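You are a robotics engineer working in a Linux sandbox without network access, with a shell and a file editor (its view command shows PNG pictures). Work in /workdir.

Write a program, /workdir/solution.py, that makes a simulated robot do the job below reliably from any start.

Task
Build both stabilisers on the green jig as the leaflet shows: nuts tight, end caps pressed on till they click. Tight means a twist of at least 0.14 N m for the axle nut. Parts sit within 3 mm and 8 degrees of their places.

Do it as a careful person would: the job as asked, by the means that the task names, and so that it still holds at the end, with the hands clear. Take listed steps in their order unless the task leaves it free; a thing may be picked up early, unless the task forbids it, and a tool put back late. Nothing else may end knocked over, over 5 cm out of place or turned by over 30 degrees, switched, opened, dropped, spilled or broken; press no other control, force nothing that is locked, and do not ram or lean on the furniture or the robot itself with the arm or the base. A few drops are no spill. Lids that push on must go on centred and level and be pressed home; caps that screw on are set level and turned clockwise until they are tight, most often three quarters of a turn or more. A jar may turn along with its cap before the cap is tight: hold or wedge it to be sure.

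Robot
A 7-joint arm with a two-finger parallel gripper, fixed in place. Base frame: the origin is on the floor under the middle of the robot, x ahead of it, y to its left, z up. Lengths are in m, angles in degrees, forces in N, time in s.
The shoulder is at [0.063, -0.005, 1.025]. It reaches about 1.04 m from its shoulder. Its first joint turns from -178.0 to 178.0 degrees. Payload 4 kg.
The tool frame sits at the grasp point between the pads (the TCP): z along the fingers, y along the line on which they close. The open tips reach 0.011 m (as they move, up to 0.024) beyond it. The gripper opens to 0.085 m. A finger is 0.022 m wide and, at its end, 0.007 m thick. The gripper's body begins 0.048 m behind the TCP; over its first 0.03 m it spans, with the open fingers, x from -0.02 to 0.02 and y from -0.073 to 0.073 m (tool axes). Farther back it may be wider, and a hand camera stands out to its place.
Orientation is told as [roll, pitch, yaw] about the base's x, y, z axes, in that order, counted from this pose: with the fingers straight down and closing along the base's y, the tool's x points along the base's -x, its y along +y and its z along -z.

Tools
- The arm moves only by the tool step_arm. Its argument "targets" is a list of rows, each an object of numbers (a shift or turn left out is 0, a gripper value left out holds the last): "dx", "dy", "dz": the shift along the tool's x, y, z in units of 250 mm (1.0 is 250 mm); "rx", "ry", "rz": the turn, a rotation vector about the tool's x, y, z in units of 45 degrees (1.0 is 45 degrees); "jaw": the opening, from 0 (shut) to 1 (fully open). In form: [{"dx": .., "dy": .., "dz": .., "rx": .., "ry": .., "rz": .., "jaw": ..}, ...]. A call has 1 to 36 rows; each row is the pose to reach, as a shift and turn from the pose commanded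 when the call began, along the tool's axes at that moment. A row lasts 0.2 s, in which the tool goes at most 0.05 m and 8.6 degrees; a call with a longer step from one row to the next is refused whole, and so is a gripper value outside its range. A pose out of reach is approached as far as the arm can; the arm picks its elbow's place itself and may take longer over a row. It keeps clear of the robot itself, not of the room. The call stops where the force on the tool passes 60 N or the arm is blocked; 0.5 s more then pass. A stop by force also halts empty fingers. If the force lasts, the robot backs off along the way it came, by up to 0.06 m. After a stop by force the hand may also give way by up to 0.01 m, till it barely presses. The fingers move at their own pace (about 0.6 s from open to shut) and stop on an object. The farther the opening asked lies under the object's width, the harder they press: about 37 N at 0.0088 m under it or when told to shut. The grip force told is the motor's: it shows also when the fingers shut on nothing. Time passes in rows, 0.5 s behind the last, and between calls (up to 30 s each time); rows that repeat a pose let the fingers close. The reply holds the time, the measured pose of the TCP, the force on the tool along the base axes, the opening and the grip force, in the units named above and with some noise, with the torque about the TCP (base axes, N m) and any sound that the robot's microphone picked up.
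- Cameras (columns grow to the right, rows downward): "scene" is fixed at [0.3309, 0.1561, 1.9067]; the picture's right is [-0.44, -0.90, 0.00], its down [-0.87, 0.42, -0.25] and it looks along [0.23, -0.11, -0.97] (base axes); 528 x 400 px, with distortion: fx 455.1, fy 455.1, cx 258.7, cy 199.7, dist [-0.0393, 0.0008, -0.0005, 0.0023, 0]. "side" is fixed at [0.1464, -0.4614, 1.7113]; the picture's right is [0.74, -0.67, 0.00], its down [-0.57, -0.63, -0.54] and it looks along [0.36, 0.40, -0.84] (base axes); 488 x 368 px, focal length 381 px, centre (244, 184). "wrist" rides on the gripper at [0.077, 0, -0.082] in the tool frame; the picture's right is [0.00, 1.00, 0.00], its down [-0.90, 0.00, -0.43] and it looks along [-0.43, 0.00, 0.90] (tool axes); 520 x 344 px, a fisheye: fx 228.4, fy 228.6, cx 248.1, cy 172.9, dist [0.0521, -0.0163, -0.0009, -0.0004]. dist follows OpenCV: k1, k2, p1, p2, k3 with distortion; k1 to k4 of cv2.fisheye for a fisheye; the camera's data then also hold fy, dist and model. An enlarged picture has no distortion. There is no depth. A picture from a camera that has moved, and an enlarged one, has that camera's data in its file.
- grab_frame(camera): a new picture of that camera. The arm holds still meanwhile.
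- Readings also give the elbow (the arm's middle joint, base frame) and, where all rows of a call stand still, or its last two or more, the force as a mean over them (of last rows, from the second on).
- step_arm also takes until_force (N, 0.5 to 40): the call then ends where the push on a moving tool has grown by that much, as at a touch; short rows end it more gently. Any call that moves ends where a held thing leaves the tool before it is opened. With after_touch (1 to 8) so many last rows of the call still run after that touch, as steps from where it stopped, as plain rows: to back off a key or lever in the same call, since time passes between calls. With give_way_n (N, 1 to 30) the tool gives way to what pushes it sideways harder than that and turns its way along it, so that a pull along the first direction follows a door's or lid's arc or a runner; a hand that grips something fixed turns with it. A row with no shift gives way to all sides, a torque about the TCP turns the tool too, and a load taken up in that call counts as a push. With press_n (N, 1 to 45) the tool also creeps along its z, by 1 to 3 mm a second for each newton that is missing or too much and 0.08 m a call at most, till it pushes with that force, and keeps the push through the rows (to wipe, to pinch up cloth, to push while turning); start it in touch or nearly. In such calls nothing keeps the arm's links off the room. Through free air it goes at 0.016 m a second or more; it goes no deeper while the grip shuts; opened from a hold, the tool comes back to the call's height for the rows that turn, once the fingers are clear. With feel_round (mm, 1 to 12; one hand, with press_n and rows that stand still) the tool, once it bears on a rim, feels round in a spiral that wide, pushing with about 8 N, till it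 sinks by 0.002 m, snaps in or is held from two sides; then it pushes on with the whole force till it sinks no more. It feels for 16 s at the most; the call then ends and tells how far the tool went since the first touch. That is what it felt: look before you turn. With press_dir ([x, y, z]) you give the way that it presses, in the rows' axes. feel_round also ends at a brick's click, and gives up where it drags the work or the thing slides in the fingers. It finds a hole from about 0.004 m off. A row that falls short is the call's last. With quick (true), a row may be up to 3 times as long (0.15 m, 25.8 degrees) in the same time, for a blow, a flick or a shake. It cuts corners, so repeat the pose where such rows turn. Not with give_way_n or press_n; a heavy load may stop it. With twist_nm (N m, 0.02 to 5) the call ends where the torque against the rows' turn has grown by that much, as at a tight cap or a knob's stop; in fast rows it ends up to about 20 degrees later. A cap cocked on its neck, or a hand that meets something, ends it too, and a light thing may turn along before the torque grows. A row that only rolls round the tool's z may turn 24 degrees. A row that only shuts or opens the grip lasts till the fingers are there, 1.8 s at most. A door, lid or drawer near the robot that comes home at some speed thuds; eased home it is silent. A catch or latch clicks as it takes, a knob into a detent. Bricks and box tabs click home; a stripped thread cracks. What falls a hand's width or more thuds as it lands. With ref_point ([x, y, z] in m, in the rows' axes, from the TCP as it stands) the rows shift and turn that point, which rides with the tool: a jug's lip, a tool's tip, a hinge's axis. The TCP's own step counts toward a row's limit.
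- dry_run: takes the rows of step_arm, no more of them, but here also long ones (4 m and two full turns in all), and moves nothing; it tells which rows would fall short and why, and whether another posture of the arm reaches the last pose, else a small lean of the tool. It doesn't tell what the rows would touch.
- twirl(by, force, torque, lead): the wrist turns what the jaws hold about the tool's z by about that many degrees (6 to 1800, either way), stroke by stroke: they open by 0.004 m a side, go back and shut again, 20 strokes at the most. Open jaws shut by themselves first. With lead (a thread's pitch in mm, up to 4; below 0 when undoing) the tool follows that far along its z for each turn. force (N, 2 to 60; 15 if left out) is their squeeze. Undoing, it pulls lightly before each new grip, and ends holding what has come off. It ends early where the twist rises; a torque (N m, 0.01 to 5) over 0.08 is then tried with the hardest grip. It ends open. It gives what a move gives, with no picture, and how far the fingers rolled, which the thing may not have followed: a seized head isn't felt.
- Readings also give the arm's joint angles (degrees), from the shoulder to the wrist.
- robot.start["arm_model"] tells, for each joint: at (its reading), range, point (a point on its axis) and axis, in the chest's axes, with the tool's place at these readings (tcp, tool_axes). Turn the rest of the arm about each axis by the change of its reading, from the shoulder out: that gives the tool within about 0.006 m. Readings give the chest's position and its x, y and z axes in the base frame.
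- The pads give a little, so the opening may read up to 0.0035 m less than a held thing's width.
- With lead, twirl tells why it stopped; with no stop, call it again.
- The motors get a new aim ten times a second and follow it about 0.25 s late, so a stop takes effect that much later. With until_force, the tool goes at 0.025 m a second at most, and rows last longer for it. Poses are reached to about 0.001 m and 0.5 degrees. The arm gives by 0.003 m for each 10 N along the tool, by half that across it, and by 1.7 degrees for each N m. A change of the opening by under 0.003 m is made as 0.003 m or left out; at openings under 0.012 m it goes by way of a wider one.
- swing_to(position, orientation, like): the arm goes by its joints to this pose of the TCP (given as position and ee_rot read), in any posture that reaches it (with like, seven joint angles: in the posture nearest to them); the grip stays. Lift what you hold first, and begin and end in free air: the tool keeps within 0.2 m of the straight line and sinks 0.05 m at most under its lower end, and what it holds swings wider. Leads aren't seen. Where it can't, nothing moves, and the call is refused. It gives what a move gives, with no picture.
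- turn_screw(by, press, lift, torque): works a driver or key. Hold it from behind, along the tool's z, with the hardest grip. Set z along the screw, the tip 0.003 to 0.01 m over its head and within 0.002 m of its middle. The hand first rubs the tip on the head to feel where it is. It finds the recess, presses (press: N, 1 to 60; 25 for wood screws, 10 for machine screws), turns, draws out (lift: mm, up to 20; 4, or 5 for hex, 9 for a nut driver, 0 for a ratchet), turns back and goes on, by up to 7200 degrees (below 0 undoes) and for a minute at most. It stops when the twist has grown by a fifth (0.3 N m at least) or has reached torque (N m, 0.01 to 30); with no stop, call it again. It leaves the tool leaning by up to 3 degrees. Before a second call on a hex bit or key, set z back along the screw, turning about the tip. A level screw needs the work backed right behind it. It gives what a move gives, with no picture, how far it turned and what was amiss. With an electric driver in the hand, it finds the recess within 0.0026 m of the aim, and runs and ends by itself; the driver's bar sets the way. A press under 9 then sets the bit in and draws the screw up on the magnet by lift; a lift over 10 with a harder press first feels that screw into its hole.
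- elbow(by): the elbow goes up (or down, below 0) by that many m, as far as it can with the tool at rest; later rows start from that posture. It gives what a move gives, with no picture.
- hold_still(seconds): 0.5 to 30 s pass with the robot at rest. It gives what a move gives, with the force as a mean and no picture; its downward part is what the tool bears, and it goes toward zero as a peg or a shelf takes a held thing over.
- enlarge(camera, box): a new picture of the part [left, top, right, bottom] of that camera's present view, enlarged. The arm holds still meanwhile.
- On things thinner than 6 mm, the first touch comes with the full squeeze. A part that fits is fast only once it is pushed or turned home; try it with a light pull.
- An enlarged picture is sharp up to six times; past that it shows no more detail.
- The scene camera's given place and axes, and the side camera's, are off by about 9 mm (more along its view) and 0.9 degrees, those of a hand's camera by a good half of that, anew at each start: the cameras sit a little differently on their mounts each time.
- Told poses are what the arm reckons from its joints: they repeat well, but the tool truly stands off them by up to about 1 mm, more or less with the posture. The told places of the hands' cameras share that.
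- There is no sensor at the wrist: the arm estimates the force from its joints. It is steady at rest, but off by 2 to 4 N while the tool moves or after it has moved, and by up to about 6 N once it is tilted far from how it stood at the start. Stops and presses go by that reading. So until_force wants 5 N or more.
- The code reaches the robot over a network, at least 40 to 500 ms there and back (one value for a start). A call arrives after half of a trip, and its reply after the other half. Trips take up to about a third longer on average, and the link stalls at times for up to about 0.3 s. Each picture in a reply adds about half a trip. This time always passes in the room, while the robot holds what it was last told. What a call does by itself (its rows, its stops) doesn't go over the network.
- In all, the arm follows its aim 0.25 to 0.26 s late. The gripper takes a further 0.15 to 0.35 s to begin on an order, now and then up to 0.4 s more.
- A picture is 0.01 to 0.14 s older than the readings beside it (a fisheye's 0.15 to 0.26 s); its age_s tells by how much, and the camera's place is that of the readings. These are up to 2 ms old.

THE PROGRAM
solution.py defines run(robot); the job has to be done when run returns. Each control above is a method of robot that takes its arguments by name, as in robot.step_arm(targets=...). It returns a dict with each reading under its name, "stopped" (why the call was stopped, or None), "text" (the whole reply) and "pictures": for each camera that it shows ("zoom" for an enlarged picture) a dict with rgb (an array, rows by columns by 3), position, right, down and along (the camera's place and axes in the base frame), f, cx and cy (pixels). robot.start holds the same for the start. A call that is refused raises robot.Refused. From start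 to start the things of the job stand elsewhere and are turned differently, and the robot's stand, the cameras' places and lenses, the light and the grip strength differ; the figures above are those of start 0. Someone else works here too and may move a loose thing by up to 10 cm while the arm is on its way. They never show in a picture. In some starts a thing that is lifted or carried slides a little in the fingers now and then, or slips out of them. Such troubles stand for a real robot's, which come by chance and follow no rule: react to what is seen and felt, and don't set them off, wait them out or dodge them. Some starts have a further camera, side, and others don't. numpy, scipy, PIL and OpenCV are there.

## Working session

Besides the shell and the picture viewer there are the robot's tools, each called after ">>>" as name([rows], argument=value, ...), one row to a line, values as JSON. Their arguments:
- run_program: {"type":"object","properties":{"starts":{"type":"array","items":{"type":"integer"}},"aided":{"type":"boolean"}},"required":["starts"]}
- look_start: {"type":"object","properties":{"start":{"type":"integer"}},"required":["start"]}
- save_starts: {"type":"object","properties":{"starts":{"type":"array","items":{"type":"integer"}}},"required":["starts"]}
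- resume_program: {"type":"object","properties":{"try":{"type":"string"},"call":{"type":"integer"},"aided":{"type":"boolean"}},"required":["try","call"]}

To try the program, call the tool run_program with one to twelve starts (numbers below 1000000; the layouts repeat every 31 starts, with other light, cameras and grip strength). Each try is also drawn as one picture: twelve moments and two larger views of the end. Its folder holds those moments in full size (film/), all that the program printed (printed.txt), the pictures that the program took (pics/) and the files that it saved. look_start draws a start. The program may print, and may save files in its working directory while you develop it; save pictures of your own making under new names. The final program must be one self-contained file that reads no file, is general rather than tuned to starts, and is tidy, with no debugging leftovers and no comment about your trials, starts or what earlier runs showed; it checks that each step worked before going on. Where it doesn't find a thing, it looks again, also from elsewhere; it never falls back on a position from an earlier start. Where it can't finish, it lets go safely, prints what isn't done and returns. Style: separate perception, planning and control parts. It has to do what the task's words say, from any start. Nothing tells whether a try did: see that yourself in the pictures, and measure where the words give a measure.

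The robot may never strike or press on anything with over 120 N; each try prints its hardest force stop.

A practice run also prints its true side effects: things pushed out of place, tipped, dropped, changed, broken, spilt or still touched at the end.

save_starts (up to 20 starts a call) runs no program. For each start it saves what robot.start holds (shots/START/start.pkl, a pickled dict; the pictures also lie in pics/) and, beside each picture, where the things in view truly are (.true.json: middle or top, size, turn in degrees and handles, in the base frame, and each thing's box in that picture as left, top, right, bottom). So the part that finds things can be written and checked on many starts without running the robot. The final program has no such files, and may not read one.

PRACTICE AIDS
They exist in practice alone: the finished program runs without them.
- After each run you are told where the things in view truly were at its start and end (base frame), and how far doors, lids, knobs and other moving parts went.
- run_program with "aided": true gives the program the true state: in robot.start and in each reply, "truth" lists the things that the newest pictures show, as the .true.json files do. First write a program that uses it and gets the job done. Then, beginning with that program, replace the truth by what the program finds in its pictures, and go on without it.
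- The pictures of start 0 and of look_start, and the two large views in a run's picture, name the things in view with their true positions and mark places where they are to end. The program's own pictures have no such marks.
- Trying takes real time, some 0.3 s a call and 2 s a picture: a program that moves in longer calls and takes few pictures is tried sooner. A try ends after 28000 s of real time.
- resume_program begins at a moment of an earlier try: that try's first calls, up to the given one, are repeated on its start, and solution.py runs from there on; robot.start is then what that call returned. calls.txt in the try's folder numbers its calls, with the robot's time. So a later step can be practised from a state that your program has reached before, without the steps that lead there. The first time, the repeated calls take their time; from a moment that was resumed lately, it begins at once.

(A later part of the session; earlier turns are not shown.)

View /workdir/tmp/a.png

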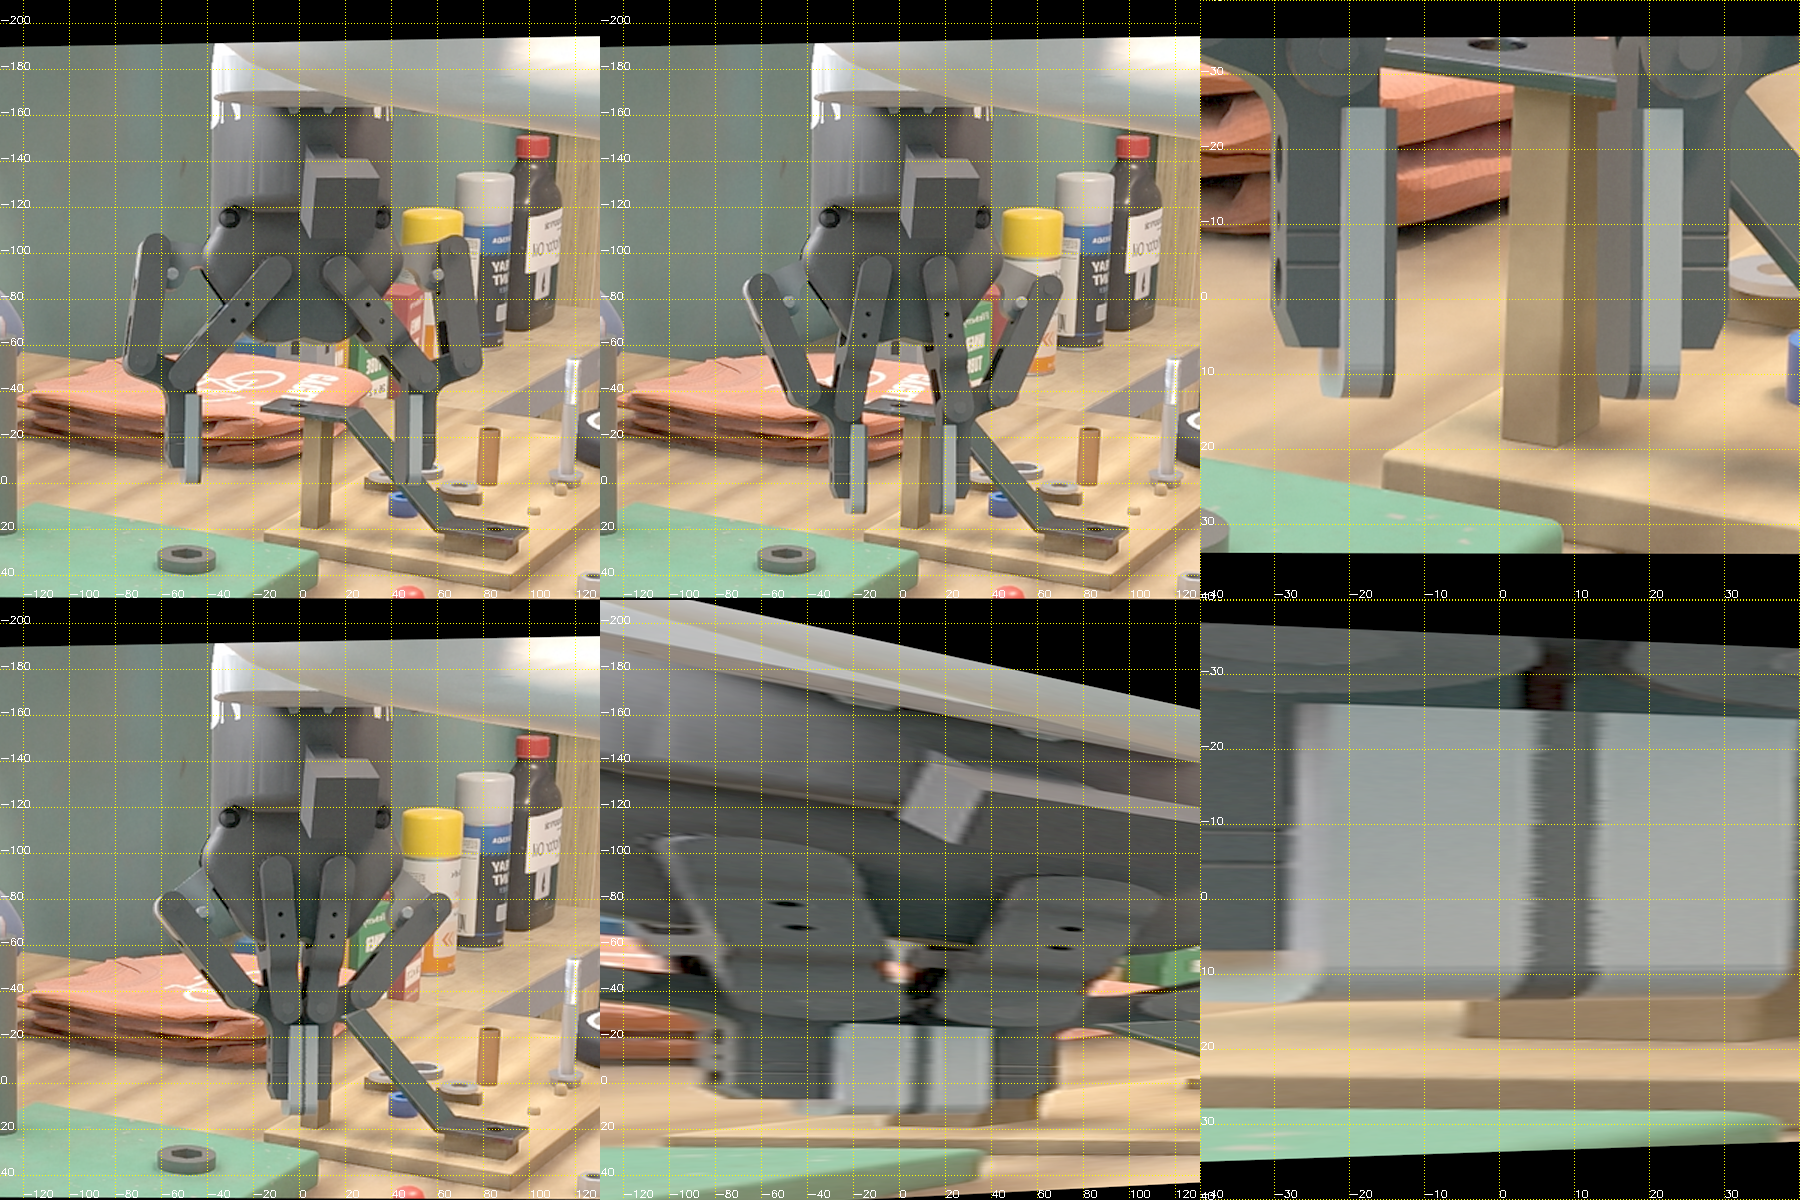

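View /workdir/tmp/b.png

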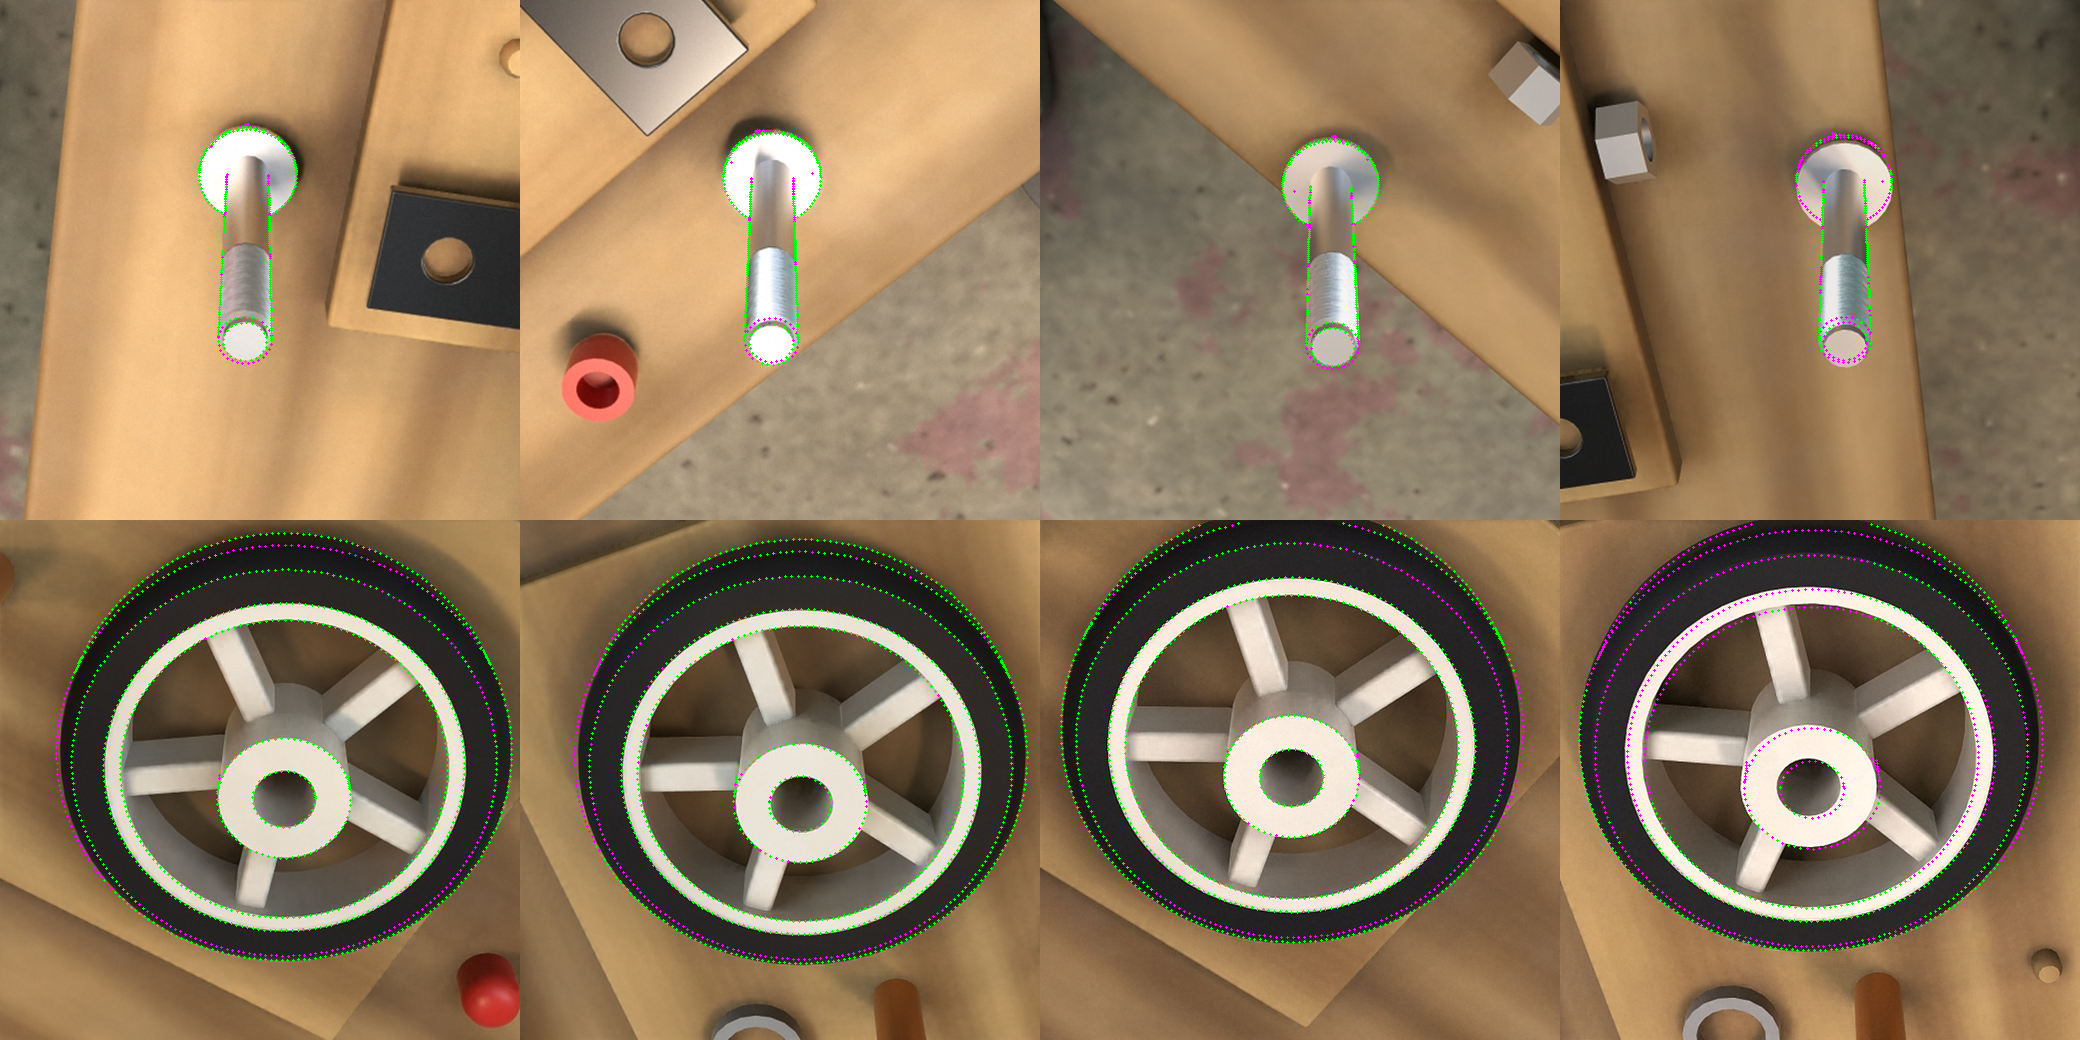

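```bash
cd /workdir && ls -la && wc -l src/*.py exp/*.py tools/*.py && ls runs shots
```

```text
total 72
drwxr-xr-x 10 agent agent  4096 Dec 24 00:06 .
drwxr-xr-x 22 root  root   4096 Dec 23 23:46 ..
drwxr-xr-x  2 agent agent  4096 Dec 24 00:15 exp
drwxr-xr-x  2 agent agent  4096 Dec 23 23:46 pics
drwxr-xr-x 16 agent agent  4096 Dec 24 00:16 runs
drwxr-xr-x 22 agent agent  4096 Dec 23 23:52 shots
-rw-r--r--  1 agent agent 25065 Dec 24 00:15 solution.py
drwxr-xr-x  2 agent agent  4096 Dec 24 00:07 src
drwxr-xr-x  3 agent agent  4096 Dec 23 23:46 start0
drwxr-xr-x  2 agent agent  4096 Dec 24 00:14 tmp
drwxr-xr-x  2 agent agent  4096 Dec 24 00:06 tools
   13 src/00_head.py
  215 src/10_geometry.py
   21 src/20_models.py
  162 src/30_fit.py
  104 src/60_arm.py
   13 exp/devhead.py
   17 exp/e1.py
   37 exp/e2.py
   37 exp/e3.py
   37 exp/e4.py
   19 exp/e5.py
   31 exp/lib0.py
   77 tools/dev.py
   14 tools/mont.py
   13 tools/truth.py
  810 total
runs:
002_start0
003_start0
004_start0
004_start12
004_start17
004_start3
005_start0
005_start3
006_start10
006_start13
006_start15
006_start19
006_start7
007_start3

shots:
0
1
10
11
12
13
14
15
16
17
18
19
2
3
4
5
6
7
8
9
```

```bash
cd /workdir && cat src/00_head.py src/10_geometry.py src/20_models.py src/30_fit.py src/60_arm.py
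```

```text
"""Builds the two stabilisers on the green jig, in the order of the leaflet.

Lengths are in mm and angles in degrees; poses are 4 x 4 matrices. The file has five
parts: geometry and part models, perception, planning, control, and the job itself.
"""
import itertools

import cv2
import numpy as np
from scipy import ndimage
from scipy.optimize import least_squares
from scipy.spatial.transform import Rotation


# ======================================================================================
# Geometry
# ======================================================================================

UP = np.array([0.0, 0.0, 1.0])
inverse = np.linalg.inv
norm = np.linalg.norm


def frame(axes, place):
    pose = np.eye(4)
    pose[:3, :3], pose[:3, 3] = axes, place
    return pose


def shift(x=0.0, y=0.0, z=0.0):
    return frame(np.eye(3), (x, y, z))


def turn(axis, degrees):
    i, j = {"x": (1, 2), "y": (2, 0), "z": (0, 1)}[axis]
    c, s = np.cos(np.radians(degrees)), np.sin(np.radians(degrees))
    pose = np.eye(4)
    pose[i, i], pose[i, j], pose[j, i], pose[j, j] = c, -s, s, c
    return pose


def small_motion(values):
    """The pose for a shift (three values) and a rotation vector (three values)."""
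    return frame(Rotation.from_rotvec(values[3:], degrees=True).as_matrix(), values[:3])


def motion_values(pose):
    return np.r_[pose[:3, 3], Rotation.from_matrix(pose[:3, :3]).as_rotvec(degrees=True)]


def placed(pose, points):
    return np.asarray(points, float) @ pose[:3, :3].T + pose[:3, 3]


def unit(vectors):
    return vectors / np.maximum(norm(vectors, axis=-1, keepdims=True), 1e-9)


def heading(vector):
    return np.degrees(np.arctan2(vector[1], vector[0]))


def wrapped(angle, period=360.0):
    return (angle + period / 2) % period - period / 2


def angle_between(a, b):
    return np.degrees(np.arccos(np.clip(unit(a) @ unit(b), -1, 1)))


def tilt_of(pose):
    return angle_between(pose[:3, 2], UP)


def swing(a, b):
    """The shortest rotation that takes direction a to direction b."""
    return Rotation.from_rotvec(unit(np.cross(a, b)) * angle_between(a, b), degrees=True).as_matrix()


def levelled(pose):
    return frame(swing(pose[:3, 2], UP) @ pose[:3, :3], pose[:3, 3])


def along(a, b, step):
    """Evenly spaced points between a and b."""
    a, b = np.asarray(a, float), np.asarray(b, float)
    count = max(1, int(round(norm(b - a) / step)))
    return a + (b - a) * ((np.arange(count) + 0.5) / count)[:, None]


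class Round:
    """A convex body of revolution about z, given by (radius, height) pairs from below."""

    def __init__(self, *profile, at=np.eye(4)):
        self.at, self.back = at, inverse(at)
        self.profile = np.array([(0, profile[0][1]), *profile, (0, profile[-1][1])], float)
        self.normals = unit(np.diff(self.profile, axis=0)) @ [[0, -1], [1, 0]]
        self.offsets = (self.normals * self.profile[1:]).sum(1)

    def distance(self, points, overshoot=0.0):
        local = placed(self.back, points)
        radius, height = np.hypot(local[..., 0], local[..., 1]), local[..., 2]
        return np.max([radius * n[0] + height * n[1] - offset - overshoot * abs(n[1])
                       for n, offset in zip(self.normals, self.offsets)], axis=0)

    def _ring(self, radius, height, step):
        angles = np.linspace(0, 2 * np.pi, max(6, int(2 * np.pi * radius / step)), endpoint=False)
        outward = np.c_[np.cos(angles), np.sin(angles), np.zeros(len(angles))]
        return radius * outward + height * UP, outward

    def edges(self, eye, step):
        """Points and tangents of the creases, and of the outline as seen from the eye."""
        eye = placed(self.back, eye)
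        points, tangents = [], []
        for corner, below, above in zip(self.profile[1:], self.normals, self.normals[1:]):
            ring, outward = self._ring(*corner, step)
            facing = [((eye - ring) * (n[0] * outward + n[1] * UP)).sum(1) > 0 for n in (below, above)]
            drawn = (facing[0] != facing[1]) | (below @ above < 0.85)
            points.append(ring[drawn])
            tangents.append(np.cross(UP, outward[drawn]))
        for a, b, n, offset in zip(self.profile[1:-2], self.profile[2:], self.normals[1:], self.offsets[1:]):
            cosine = (offset - n[1] * eye[2]) / (n[0] * np.hypot(*eye[:2]) + 1e-9)
            for side in (-1, 1) if abs(cosine) < 1 else ():
                angle = np.arctan2(eye[1], eye[0]) + side * np.arccos(cosine)
                plane = np.array([[np.cos(angle), np.sin(angle), 0], UP])
                points.append(along(a, b, step) @ plane)
                tangents.append(np.tile(unit(b - a) @ plane, (len(points[-1]), 1)))
        return placed(self.at, np.vstack(points)), np.vstack(tangents) @ self.at[:3, :3].T

    def skin(self, step):
        """Points and normals spread over the surface."""
        points, normals = [], []
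        for a, b, n in zip(self.profile, self.profile[1:], self.normals):
            for radius, height in along(a, b, step):
                ring, outward = self._ring(radius, height, step)
                points.append(ring)
                normals.append(n[0] * outward + n[1] * UP)
        return placed(self.at, np.vstack(points)), np.vstack(normals) @ self.at[:3, :3].T


class Prism:
    """A convex polygon (corners anticlockwise) drawn out along z from low to high."""

    def __init__(self, corners, low, high, at=np.eye(4)):
        corners = np.array(corners, float)
        self.foot, self.top = (placed(at, np.c_[corners, np.full(len(corners), z)]) for z in (low, high))
        axis = at[:3, 2]
        walls = unit(np.cross(np.roll(self.foot, -1, 0) - self.foot, axis))
        self.normals = np.vstack([walls, -axis, axis])
        self.offsets = (self.normals * np.vstack([self.foot, self.foot[0], self.top[0]])).sum(1)
        self.is_end = np.r_[np.zeros(len(walls)), 1, 1]

    def distance(self, points, overshoot=0.0):
        return (points @ self.normals.T - self.offsets - overshoot * self.is_end).max(-1)

    def edges(self, eye, step):
        lines = [*zip(self.foot, np.roll(self.foot, -1, 0)), *zip(self.top, np.roll(self.top, -1, 0)),
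                 *zip(self.foot, self.top)]
        points = [along(a, b, step) for a, b in lines]
        tangents = [np.tile(unit(b - a), (len(p), 1)) for (a, b), p in zip(lines, points)]
        return np.vstack(points), np.vstack(tangents)

    def skin(self, step):
        following = np.roll(np.arange(len(self.foot)), -1)
        faces = [np.array([self.foot[i], self.foot[j], self.top[j], self.top[i]]) for i, j in enumerate(following)]
        points, normals = [], []
        for face, normal in zip([*faces, self.foot, self.top], self.normals):
            first = unit(face[1] - face[0])
            axes = np.array([first, np.cross(normal, first)])
            flat = (face - face[0]) @ axes.T
            spans = [along([low], [high], step)[:, 0] for low, high in zip(flat.min(0), flat.max(0))]
            grid = face[0] + np.array(list(itertools.product(*spans))) @ axes
            points.append(grid[self.distance(grid) < 0.01])
            normals.append(np.tile(normal, (len(points[-1]), 1)))
        return np.vstack(points), np.vstack(normals)


def tube(radius, low, high, x=0.0, y=0.0):
    return Round((radius, low), (radius, high), at=shift(x, y))


def box(xs, ys, zs, at=np.eye(4)):
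    (x0, x1), (y0, y1) = sorted(xs), sorted(ys)
    return Prism([(x0, y0), (x1, y0), (x1, y1), (x0, y1)], *sorted(zs), at=at)


def hexagon(across_flats, low, high):
    """A hexagonal prism with two flats facing along x."""
    angles = np.radians(np.arange(30, 390, 60))
    return Prism(across_flats / np.sqrt(3) * np.c_[np.cos(angles), np.sin(angles)], low, high)


class Shape:
    """Convex solids joined together, less some holes."""

    def __init__(self, solids, holes=(), step=1.0):
        self.solids, self.holes, self.step = list(solids), list(holes), step
        points, normals = map(np.vstack, zip(*(solid.skin(2 * step) for solid in self.solids)))
        outside = (self.distance(points + 0.2 * normals) > 0.1) & (self.distance(points) < 0.05)
        self.points, self.normals = points[outside], normals[outside]
        rims = np.vstack([solid.edges(1e4 * UP, 2 * step)[0] for solid in self.solids])
        self.hull = np.vstack([self.points, rims])
        self.middle = (self.hull.min(0) + self.hull.max(0)) / 2
        self.radius = norm(self.hull - self.middle, axis=1).max()

    def distance(self, points):
        """Signed distance from the surface; beside corners it errs on the near side."""
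        distance = np.min([solid.distance(points) for solid in self.solids], axis=0)
        for hole in self.holes:
            distance = np.maximum(distance, -hole.distance(points, overshoot=0.5))
        return distance

    def hides(self, points, eye):
        """Which of the points this shape hides from the eye."""
        rays = unit(eye - points)
        nearest = ((self.middle - points) * rays).sum(1)
        first = np.maximum(nearest - self.radius, 0)
        lengths = first[:, None] + np.r_[0.4, 1.0, np.arange(2.0, 2 * self.radius, min(2 * self.step, 3.5))]
        samples = points[:, None] + lengths[..., None] * rays[:, None]
        within = np.all((samples > self.hull.min(0) - 1) & (samples < self.hull.max(0) + 1), axis=-1)
        within[within] = self.distance(samples[within]) < -0.04
        return within.any(1)

    def visible_edges(self, eye):
        points, tangents = map(np.vstack, zip(*(body.edges(eye, self.step) for body in self.solids + self.holes)))
        seen = (np.abs(self.distance(points)) < 0.05) & ~self.hides(points, eye)
        return points[seen], tangents[seen]


# ======================================================================================
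# Models of the parts, the jig and the hand
# ======================================================================================

PLATE_HEIGHT = 22.0
SOCKET_HEIGHT = 7.5
SOCKETS = [(-72.0, -48.0), (72.0, -48.0)]
POST_OFFSET = 131.0
POST_HEIGHT = 120.0

SOCKET = Shape([tube(17, -SOCKET_HEIGHT, 0)], [hexagon(17.75, -SOCKET_HEIGHT, 0)])
JIG = Shape([box((-140, 140), (-100, 100), (-PLATE_HEIGHT, 0)),
             *(tube(17, 0, SOCKET_HEIGHT, x, y) for x, y in SOCKETS),
             *(tube(11, 0, POST_HEIGHT, x, y + POST_OFFSET) for x, y in SOCKETS)], step=5)


def tip_reach(opening):
    """How far the finger tips stand beyond the TCP; they swing on 57 mm links."""
    return np.sqrt(57.15 ** 2 - (opening / 2 - 4.9) ** 2) - 32.8


# ======================================================================================
# Perception: fitting models to pictures
# ======================================================================================

class View:
    """An undistorted picture with the pose of its camera (x right, y down, z ahead)."""

    def __init__(self, rgb, pose, focal, centre, screens=()):
        self.rgb, self.pose, self.focal, self.centre = rgb, pose, focal, np.array(centre, float)
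        self.screens = list(screens)  # (shape, pose) of things that block the sight
        self._smooth = cv2.GaussianBlur(rgb.astype(np.float32), (0, 0), 0.9)
        self._fields = {}

    @property
    def eye(self):
        return self.pose[:3, 3]

    def project(self, points):
        local = (np.asarray(points, float) - self.eye) @ self.pose[:3, :3]
        return self.centre + self.focal * local[..., :2] / np.maximum(local[..., 2:], 1.0)

    def rays(self, pixels):
        flat = (np.asarray(pixels, float) - self.centre) / self.focal
        return np.concatenate([flat, np.ones_like(flat[..., :1])], axis=-1) @ self.pose[:3, :3].T

    def on_plane(self, pixels, point, normal=UP):
        """Where the pixels' rays meet the plane through the point."""
        rays = self.rays(pixels)
        return self.eye + rays * (((point - self.eye) @ normal) / (rays @ normal))[..., None]

    def shows(self, pixels, margin=3):
        return np.all((pixels >= margin) & (pixels <= np.array(self.rgb.shape[1::-1]) - 1 - margin), axis=-1)

    def pixel_size(self, point):
        return max((point - self.eye) @ self.pose[:3, 2], 1.0) / self.focal

    def blocked(self, points):
        hidden = np.zeros(len(points), bool)
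        for shape, pose in self.screens:
            back = inverse(pose)
            hidden |= shape.hides(placed(back, points), placed(back, self.eye))
        return hidden

    def colours(self, pixels):
        pixels = pixels.astype(np.float32)
        return cv2.remap(self._smooth, pixels[..., 0], pixels[..., 1], cv2.INTER_LINEAR,
                         borderMode=cv2.BORDER_REPLICATE)

    def edge_field(self, scale):
        """Edge directions of the picture shrunk by scale, as the cosine and sine of twice the
        normal's angle, each times a weight that nears one on every clear edge."""
        if scale not in self._fields:
            small = cv2.resize(self.rgb.astype(np.float32), None, fx=1 / scale, fy=1 / scale,
                               interpolation=cv2.INTER_AREA)
            small = cv2.GaussianBlur(small, (0, 0), 0.7)
            gx, gy = (cv2.Sobel(small, cv2.CV_32F, *order, scale=1 / 8) for order in ((1, 0), (0, 1)))
            xx, yy, xy = (gx * gx).sum(2), (gy * gy).sum(2), (gx * gy).sum(2)
            floor = 30 + 0.15 * cv2.dilate(xx + yy, np.ones((3, 3)))
            self._fields[scale] = np.dstack([xx - yy, 2 * xy]) / (xx + yy + floor)[..., None]
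        return self._fields[scale]


class Outline:
    """The edges of a shape that a view should show."""

    def __init__(self, view, shape, pose, screened=True):
        self.view = view
        self.points, self.tangents = shape.visible_edges(placed(inverse(pose), view.eye))
        self.total = len(self.points)
        if screened:
            world = placed(pose, self.points)
            seen = view.shows(view.project(world)) & ~view.blocked(world)
            self.points, self.tangents = self.points[seen], self.tangents[seen]

    def drawn(self, pose):
        """Pixels and normals of the edges for this pose of the shape."""
        pixels = self.view.project(placed(pose, self.points))
        ahead = unit(self.view.project(placed(pose, self.points + 0.1 * self.tangents)) - pixels)
        return pixels, ahead @ [[0, -1], [1, 0]]

    def measure(self, pose, reach):
        """Look up to reach pixels to each side of every edge point for an edge of the picture.
        Gives the pixels found, the normals, how far off they lie and how clear they are."""
        pixels, normals = self.drawn(pose)
        steps = np.arange(-reach - 2, reach + 3)
        line = pixels[:, None] + steps[:, None] * normals[:, None]
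        sideways = (normals @ [[0, -1], [1, 0]])[:, None]
        left, right = self.view.colours(line - sideways), self.view.colours(line + sideways)
        middle = (left + right + self.view.colours(line)) / 3
        across = norm(middle[:, 2:] - middle[:, :-2], axis=-1) / 2
        lengthwise = norm(right - left, axis=-1)[:, 2:-2] / 2
        before, peak, after = across[:, :-2], across[:, 1:-1], across[:, 2:]
        clarity = np.clip((peak ** 2 - 6 * lengthwise ** 2) / (peak ** 2 + 9), 0, 1)
        clarity *= (peak >= before) & (peak >= after)
        merit = clarity * np.sqrt(peak) * np.exp(-(steps[2:-2] / reach) ** 2)
        best = np.arange(len(pixels)), merit.argmax(1)
        bend = np.minimum(before[best] - 2 * peak[best] + after[best], -1e-6)
        offsets = best[1] - reach + np.clip((before[best] - after[best]) / (2 * bend), -0.5, 0.5)
        return pixels + offsets[:, None] * normals, normals, offsets, clarity[best]


def slide(view, shape, pose, reach, grain, normal=UP):
    """Slide the shape by up to reach, in a plane, to where its outline best matches the
    picture at a coarseness of grain. Gives the match (at most one) and that pose."""
    middle = placed(pose, shape.middle)
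    size = view.pixel_size(middle)
    scale = max(1, int(round(grain / size)))
    field = view.edge_field(scale)
    pixels, normals = Outline(view, shape, pose, screened=False).drawn(pose)
    if view.shows(pixels, -reach / size).sum() < 8:
        return 0.0, pose
    span = int(np.ceil(reach / size / scale))
    width = 2 * span + 1
    padded = np.pad(field, ((width, width), (width, width), (0, 0)))
    cells = np.round((pixels + 0.5) / scale - 0.5).astype(int) + width - span
    cells = np.clip(cells, 0, np.array(padded.shape[1::-1]) - width)
    doubled = np.c_[normals[:, 0] ** 2 - normals[:, 1] ** 2, 2 * normals.prod(1)].astype(np.float32)
    match = np.zeros((width, width), np.float32)
    for (x, y), (c, s) in zip(cells, doubled):
        window = padded[y:y + width, x:x + width]
        match += c * window[..., 0] + s * window[..., 1]
    row, column = np.unravel_index(match.argmax(), match.shape)
    found = view.on_plane(view.project(middle) + scale * (np.array([column, row]) - span), middle, normal)
    return match.max() / len(cells), shift(*(found - middle)) @ pose


def refine(views, shape, pose, slack, axes=np.eye(3), reach=1.2):
    """Fit the shape's pose to the edges in the views, from up to reach away. Slack tells how
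    freely it may shift along and turn about the axes. Gives the share of its edges that the
    pictures bear out, and the pose."""
    pivot = frame(axes, placed(pose, shape.middle))
    rest, slack = inverse(pivot) @ pose, np.maximum(slack, 1e-4)
    size = np.mean([view.pixel_size(pivot[:3, 3]) for view in views])

    def posed(values):
        return pivot @ small_motion(values) @ rest

    values, outlines = np.zeros(6), []
    for count, share in enumerate((1, 1, 0.7, 0.5, 0.35, 0.25, 0, 0)):
        pixels = max(2, int(round(share * reach / size)))
        if count % 3 == 0:
            outlines = [Outline(view, shape, posed(values)) for view in views]
            outlines = [outline for outline in outlines if len(outline.points) >= 8]
            if not outlines:
                return 0.0, pose
        current, nudged = posed(values), [posed(values + 0.01 * axis) for axis in np.eye(6)]
        rows, errors = [np.diag(1 / slack)], [-values / slack]
        for outline in outlines:
            _, normals, offsets, clarity = outline.measure(current, pixels)
            drawn = outline.view.project(np.array([placed(p, outline.points) for p in (current, *nudged)]))
            weights = np.sqrt(clarity) / (1 + (offsets / (0.6 * pixels)) ** 2) / (0.5 * pixels)
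            rows.append(((drawn[1:] - drawn[0]) * normals).sum(-1).T / 0.01 * weights[:, None])
            errors.append(offsets * weights)
        values = values + np.linalg.lstsq(np.vstack(rows), np.concatenate(errors), rcond=None)[0]
    borne, expected = 0.0, 0.0
    for outline in outlines:
        _, _, offsets, clarity = outline.measure(posed(values), 3)
        borne += (clarity * np.exp(-(offsets / 1.8) ** 4)).sum()
        expected += max(len(outline.points), 0.35 * outline.total)
    return borne / expected, posed(values)


# ======================================================================================
# Control: the arm and its camera
# ======================================================================================

FULL_OPENING = 85.0
POINTING_DOWN = turn("y", 180)


def tool_axes(yaw, lean=0.0):
    """The tool pointing down, turned by yaw; a positive lean lowers the camera's side."""
    return turn("z", yaw) @ POINTING_DOWN @ turn("y", -lean)


class Arm:
    """Moves the tool and keeps its latest readings."""

    def __init__(self, robot):
        self.robot = robot
        self._read(robot.start)
        self.aim = self.pose

    def _read(self, reply):
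        self.pose = frame(Rotation.from_euler("xyz", reply["ee_rot"], degrees=True).as_matrix(),
                          1000 * np.array(reply["position"])) @ POINTING_DOWN
        self.opening = 1000 * reply["grip_width"]
        self.squeeze = reply["finger_force"]
        self.force = np.array(reply["wrist_force"])
        self.joints = np.array(reply["joint angles"])
        self.stopped, self.report = reply["stopped"], reply["text"]
        self.settled = False

    def follow(self, poses, opening=None, **options):
        for first in range(0, len(poses), 36):
            rows = []
            for pose in poses[first:first + 36]:
                values = motion_values(inverse(self.aim) @ pose) / [250, 250, 250, 45, 45, 45]
                rows.append(dict(zip(("dx", "dy", "dz", "rx", "ry", "rz"), values.tolist())))
                if opening is not None:
                    rows[-1]["jaw"] = float(np.clip(opening / FULL_OPENING, 0, 1))
            self._read(self.robot.step_arm(targets=rows, **options))
            self.aim = self.pose if self.stopped else pose
            if self.stopped:
                return False
        return True

    def line(self, goal, step=35.0, turn_step=8.0, **options):
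        values = motion_values(inverse(self.aim) @ goal)
        count = int(np.ceil(max(norm(values[:3]) / step, norm(values[3:]) / turn_step, 1)))
        return self.follow([self.aim @ small_motion(values * k / count) for k in range(1, count + 1)], **options)

    def move(self, goal, **options):
        self.aim = self.pose
        return self.line(goal, **options)

    def settle(self):
        if not self.settled:
            self._read(self.robot.hold_still(seconds=0.5))
            self.settled = True


class Camera:
    """The hand camera. Its given place is off by a correction that has to be measured."""

    def __init__(self, robot, arm):
        self.robot, self.arm = robot, arm
        self.lens = robot.start["pictures"]["wrist"]
        self.given_mount = inverse(arm.pose) @ self._given_pose(self.lens)
        self.correction = np.eye(4)
        self.pictures = 0

    @staticmethod
    def _given_pose(picture):
        axes = np.array([picture["right"], picture["down"], picture["along"]]).T
        return frame(Rotation.from_matrix(axes).as_matrix(), 1000 * np.array(picture["position"]))

    @property
    def mount(self):
        return self.given_mount @ self.correction

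    def _box(self, point, radius):
        """The part of the fisheye picture that holds a ball of this radius round the point."""
        local = placed(inverse(self.arm.pose @ self.mount), point)
        half = max(radius * norm(local) / local[2] ** 2, 0.19)
        corners = local[:2] / local[2] + half * np.array([(-1, -1), (1, -1), (1, 1), (-1, 1)])
        angle = np.arctan(norm(corners, axis=1, keepdims=True))
        bent = angle * np.polyval([*self.lens["dist"][::-1], 1], angle ** 2)
        pixels = (self.lens["cx"], self.lens["cy"]) + self.lens["f"] * bent * unit(corners)
        pixels = np.sort(np.clip(pixels, 0, self.lens["rgb"].shape[1::-1]), axis=0)
        return [int(round(value)) for value in (*pixels[1], *pixels[2])]

    def look(self, point, radius):
        self.arm.settle()
        picture = self.robot.enlarge(camera="wrist", box=self._box(point, radius))["pictures"]["zoom"]
        given = self._given_pose(picture)
        self.pictures += 1
        if self.pictures <= 10:
            change = motion_values(inverse(self.arm.pose @ self.given_mount) @ given)
            self.given_mount = self.given_mount @ small_motion(change / self.pictures)
        view = View(np.asarray(picture["rgb"]), given @ self.correction, picture["f"],
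                    (picture["cx"] - 0.5, picture["cy"] - 0.5))
        view.tool = given @ inverse(self.given_mount)
        return view
```

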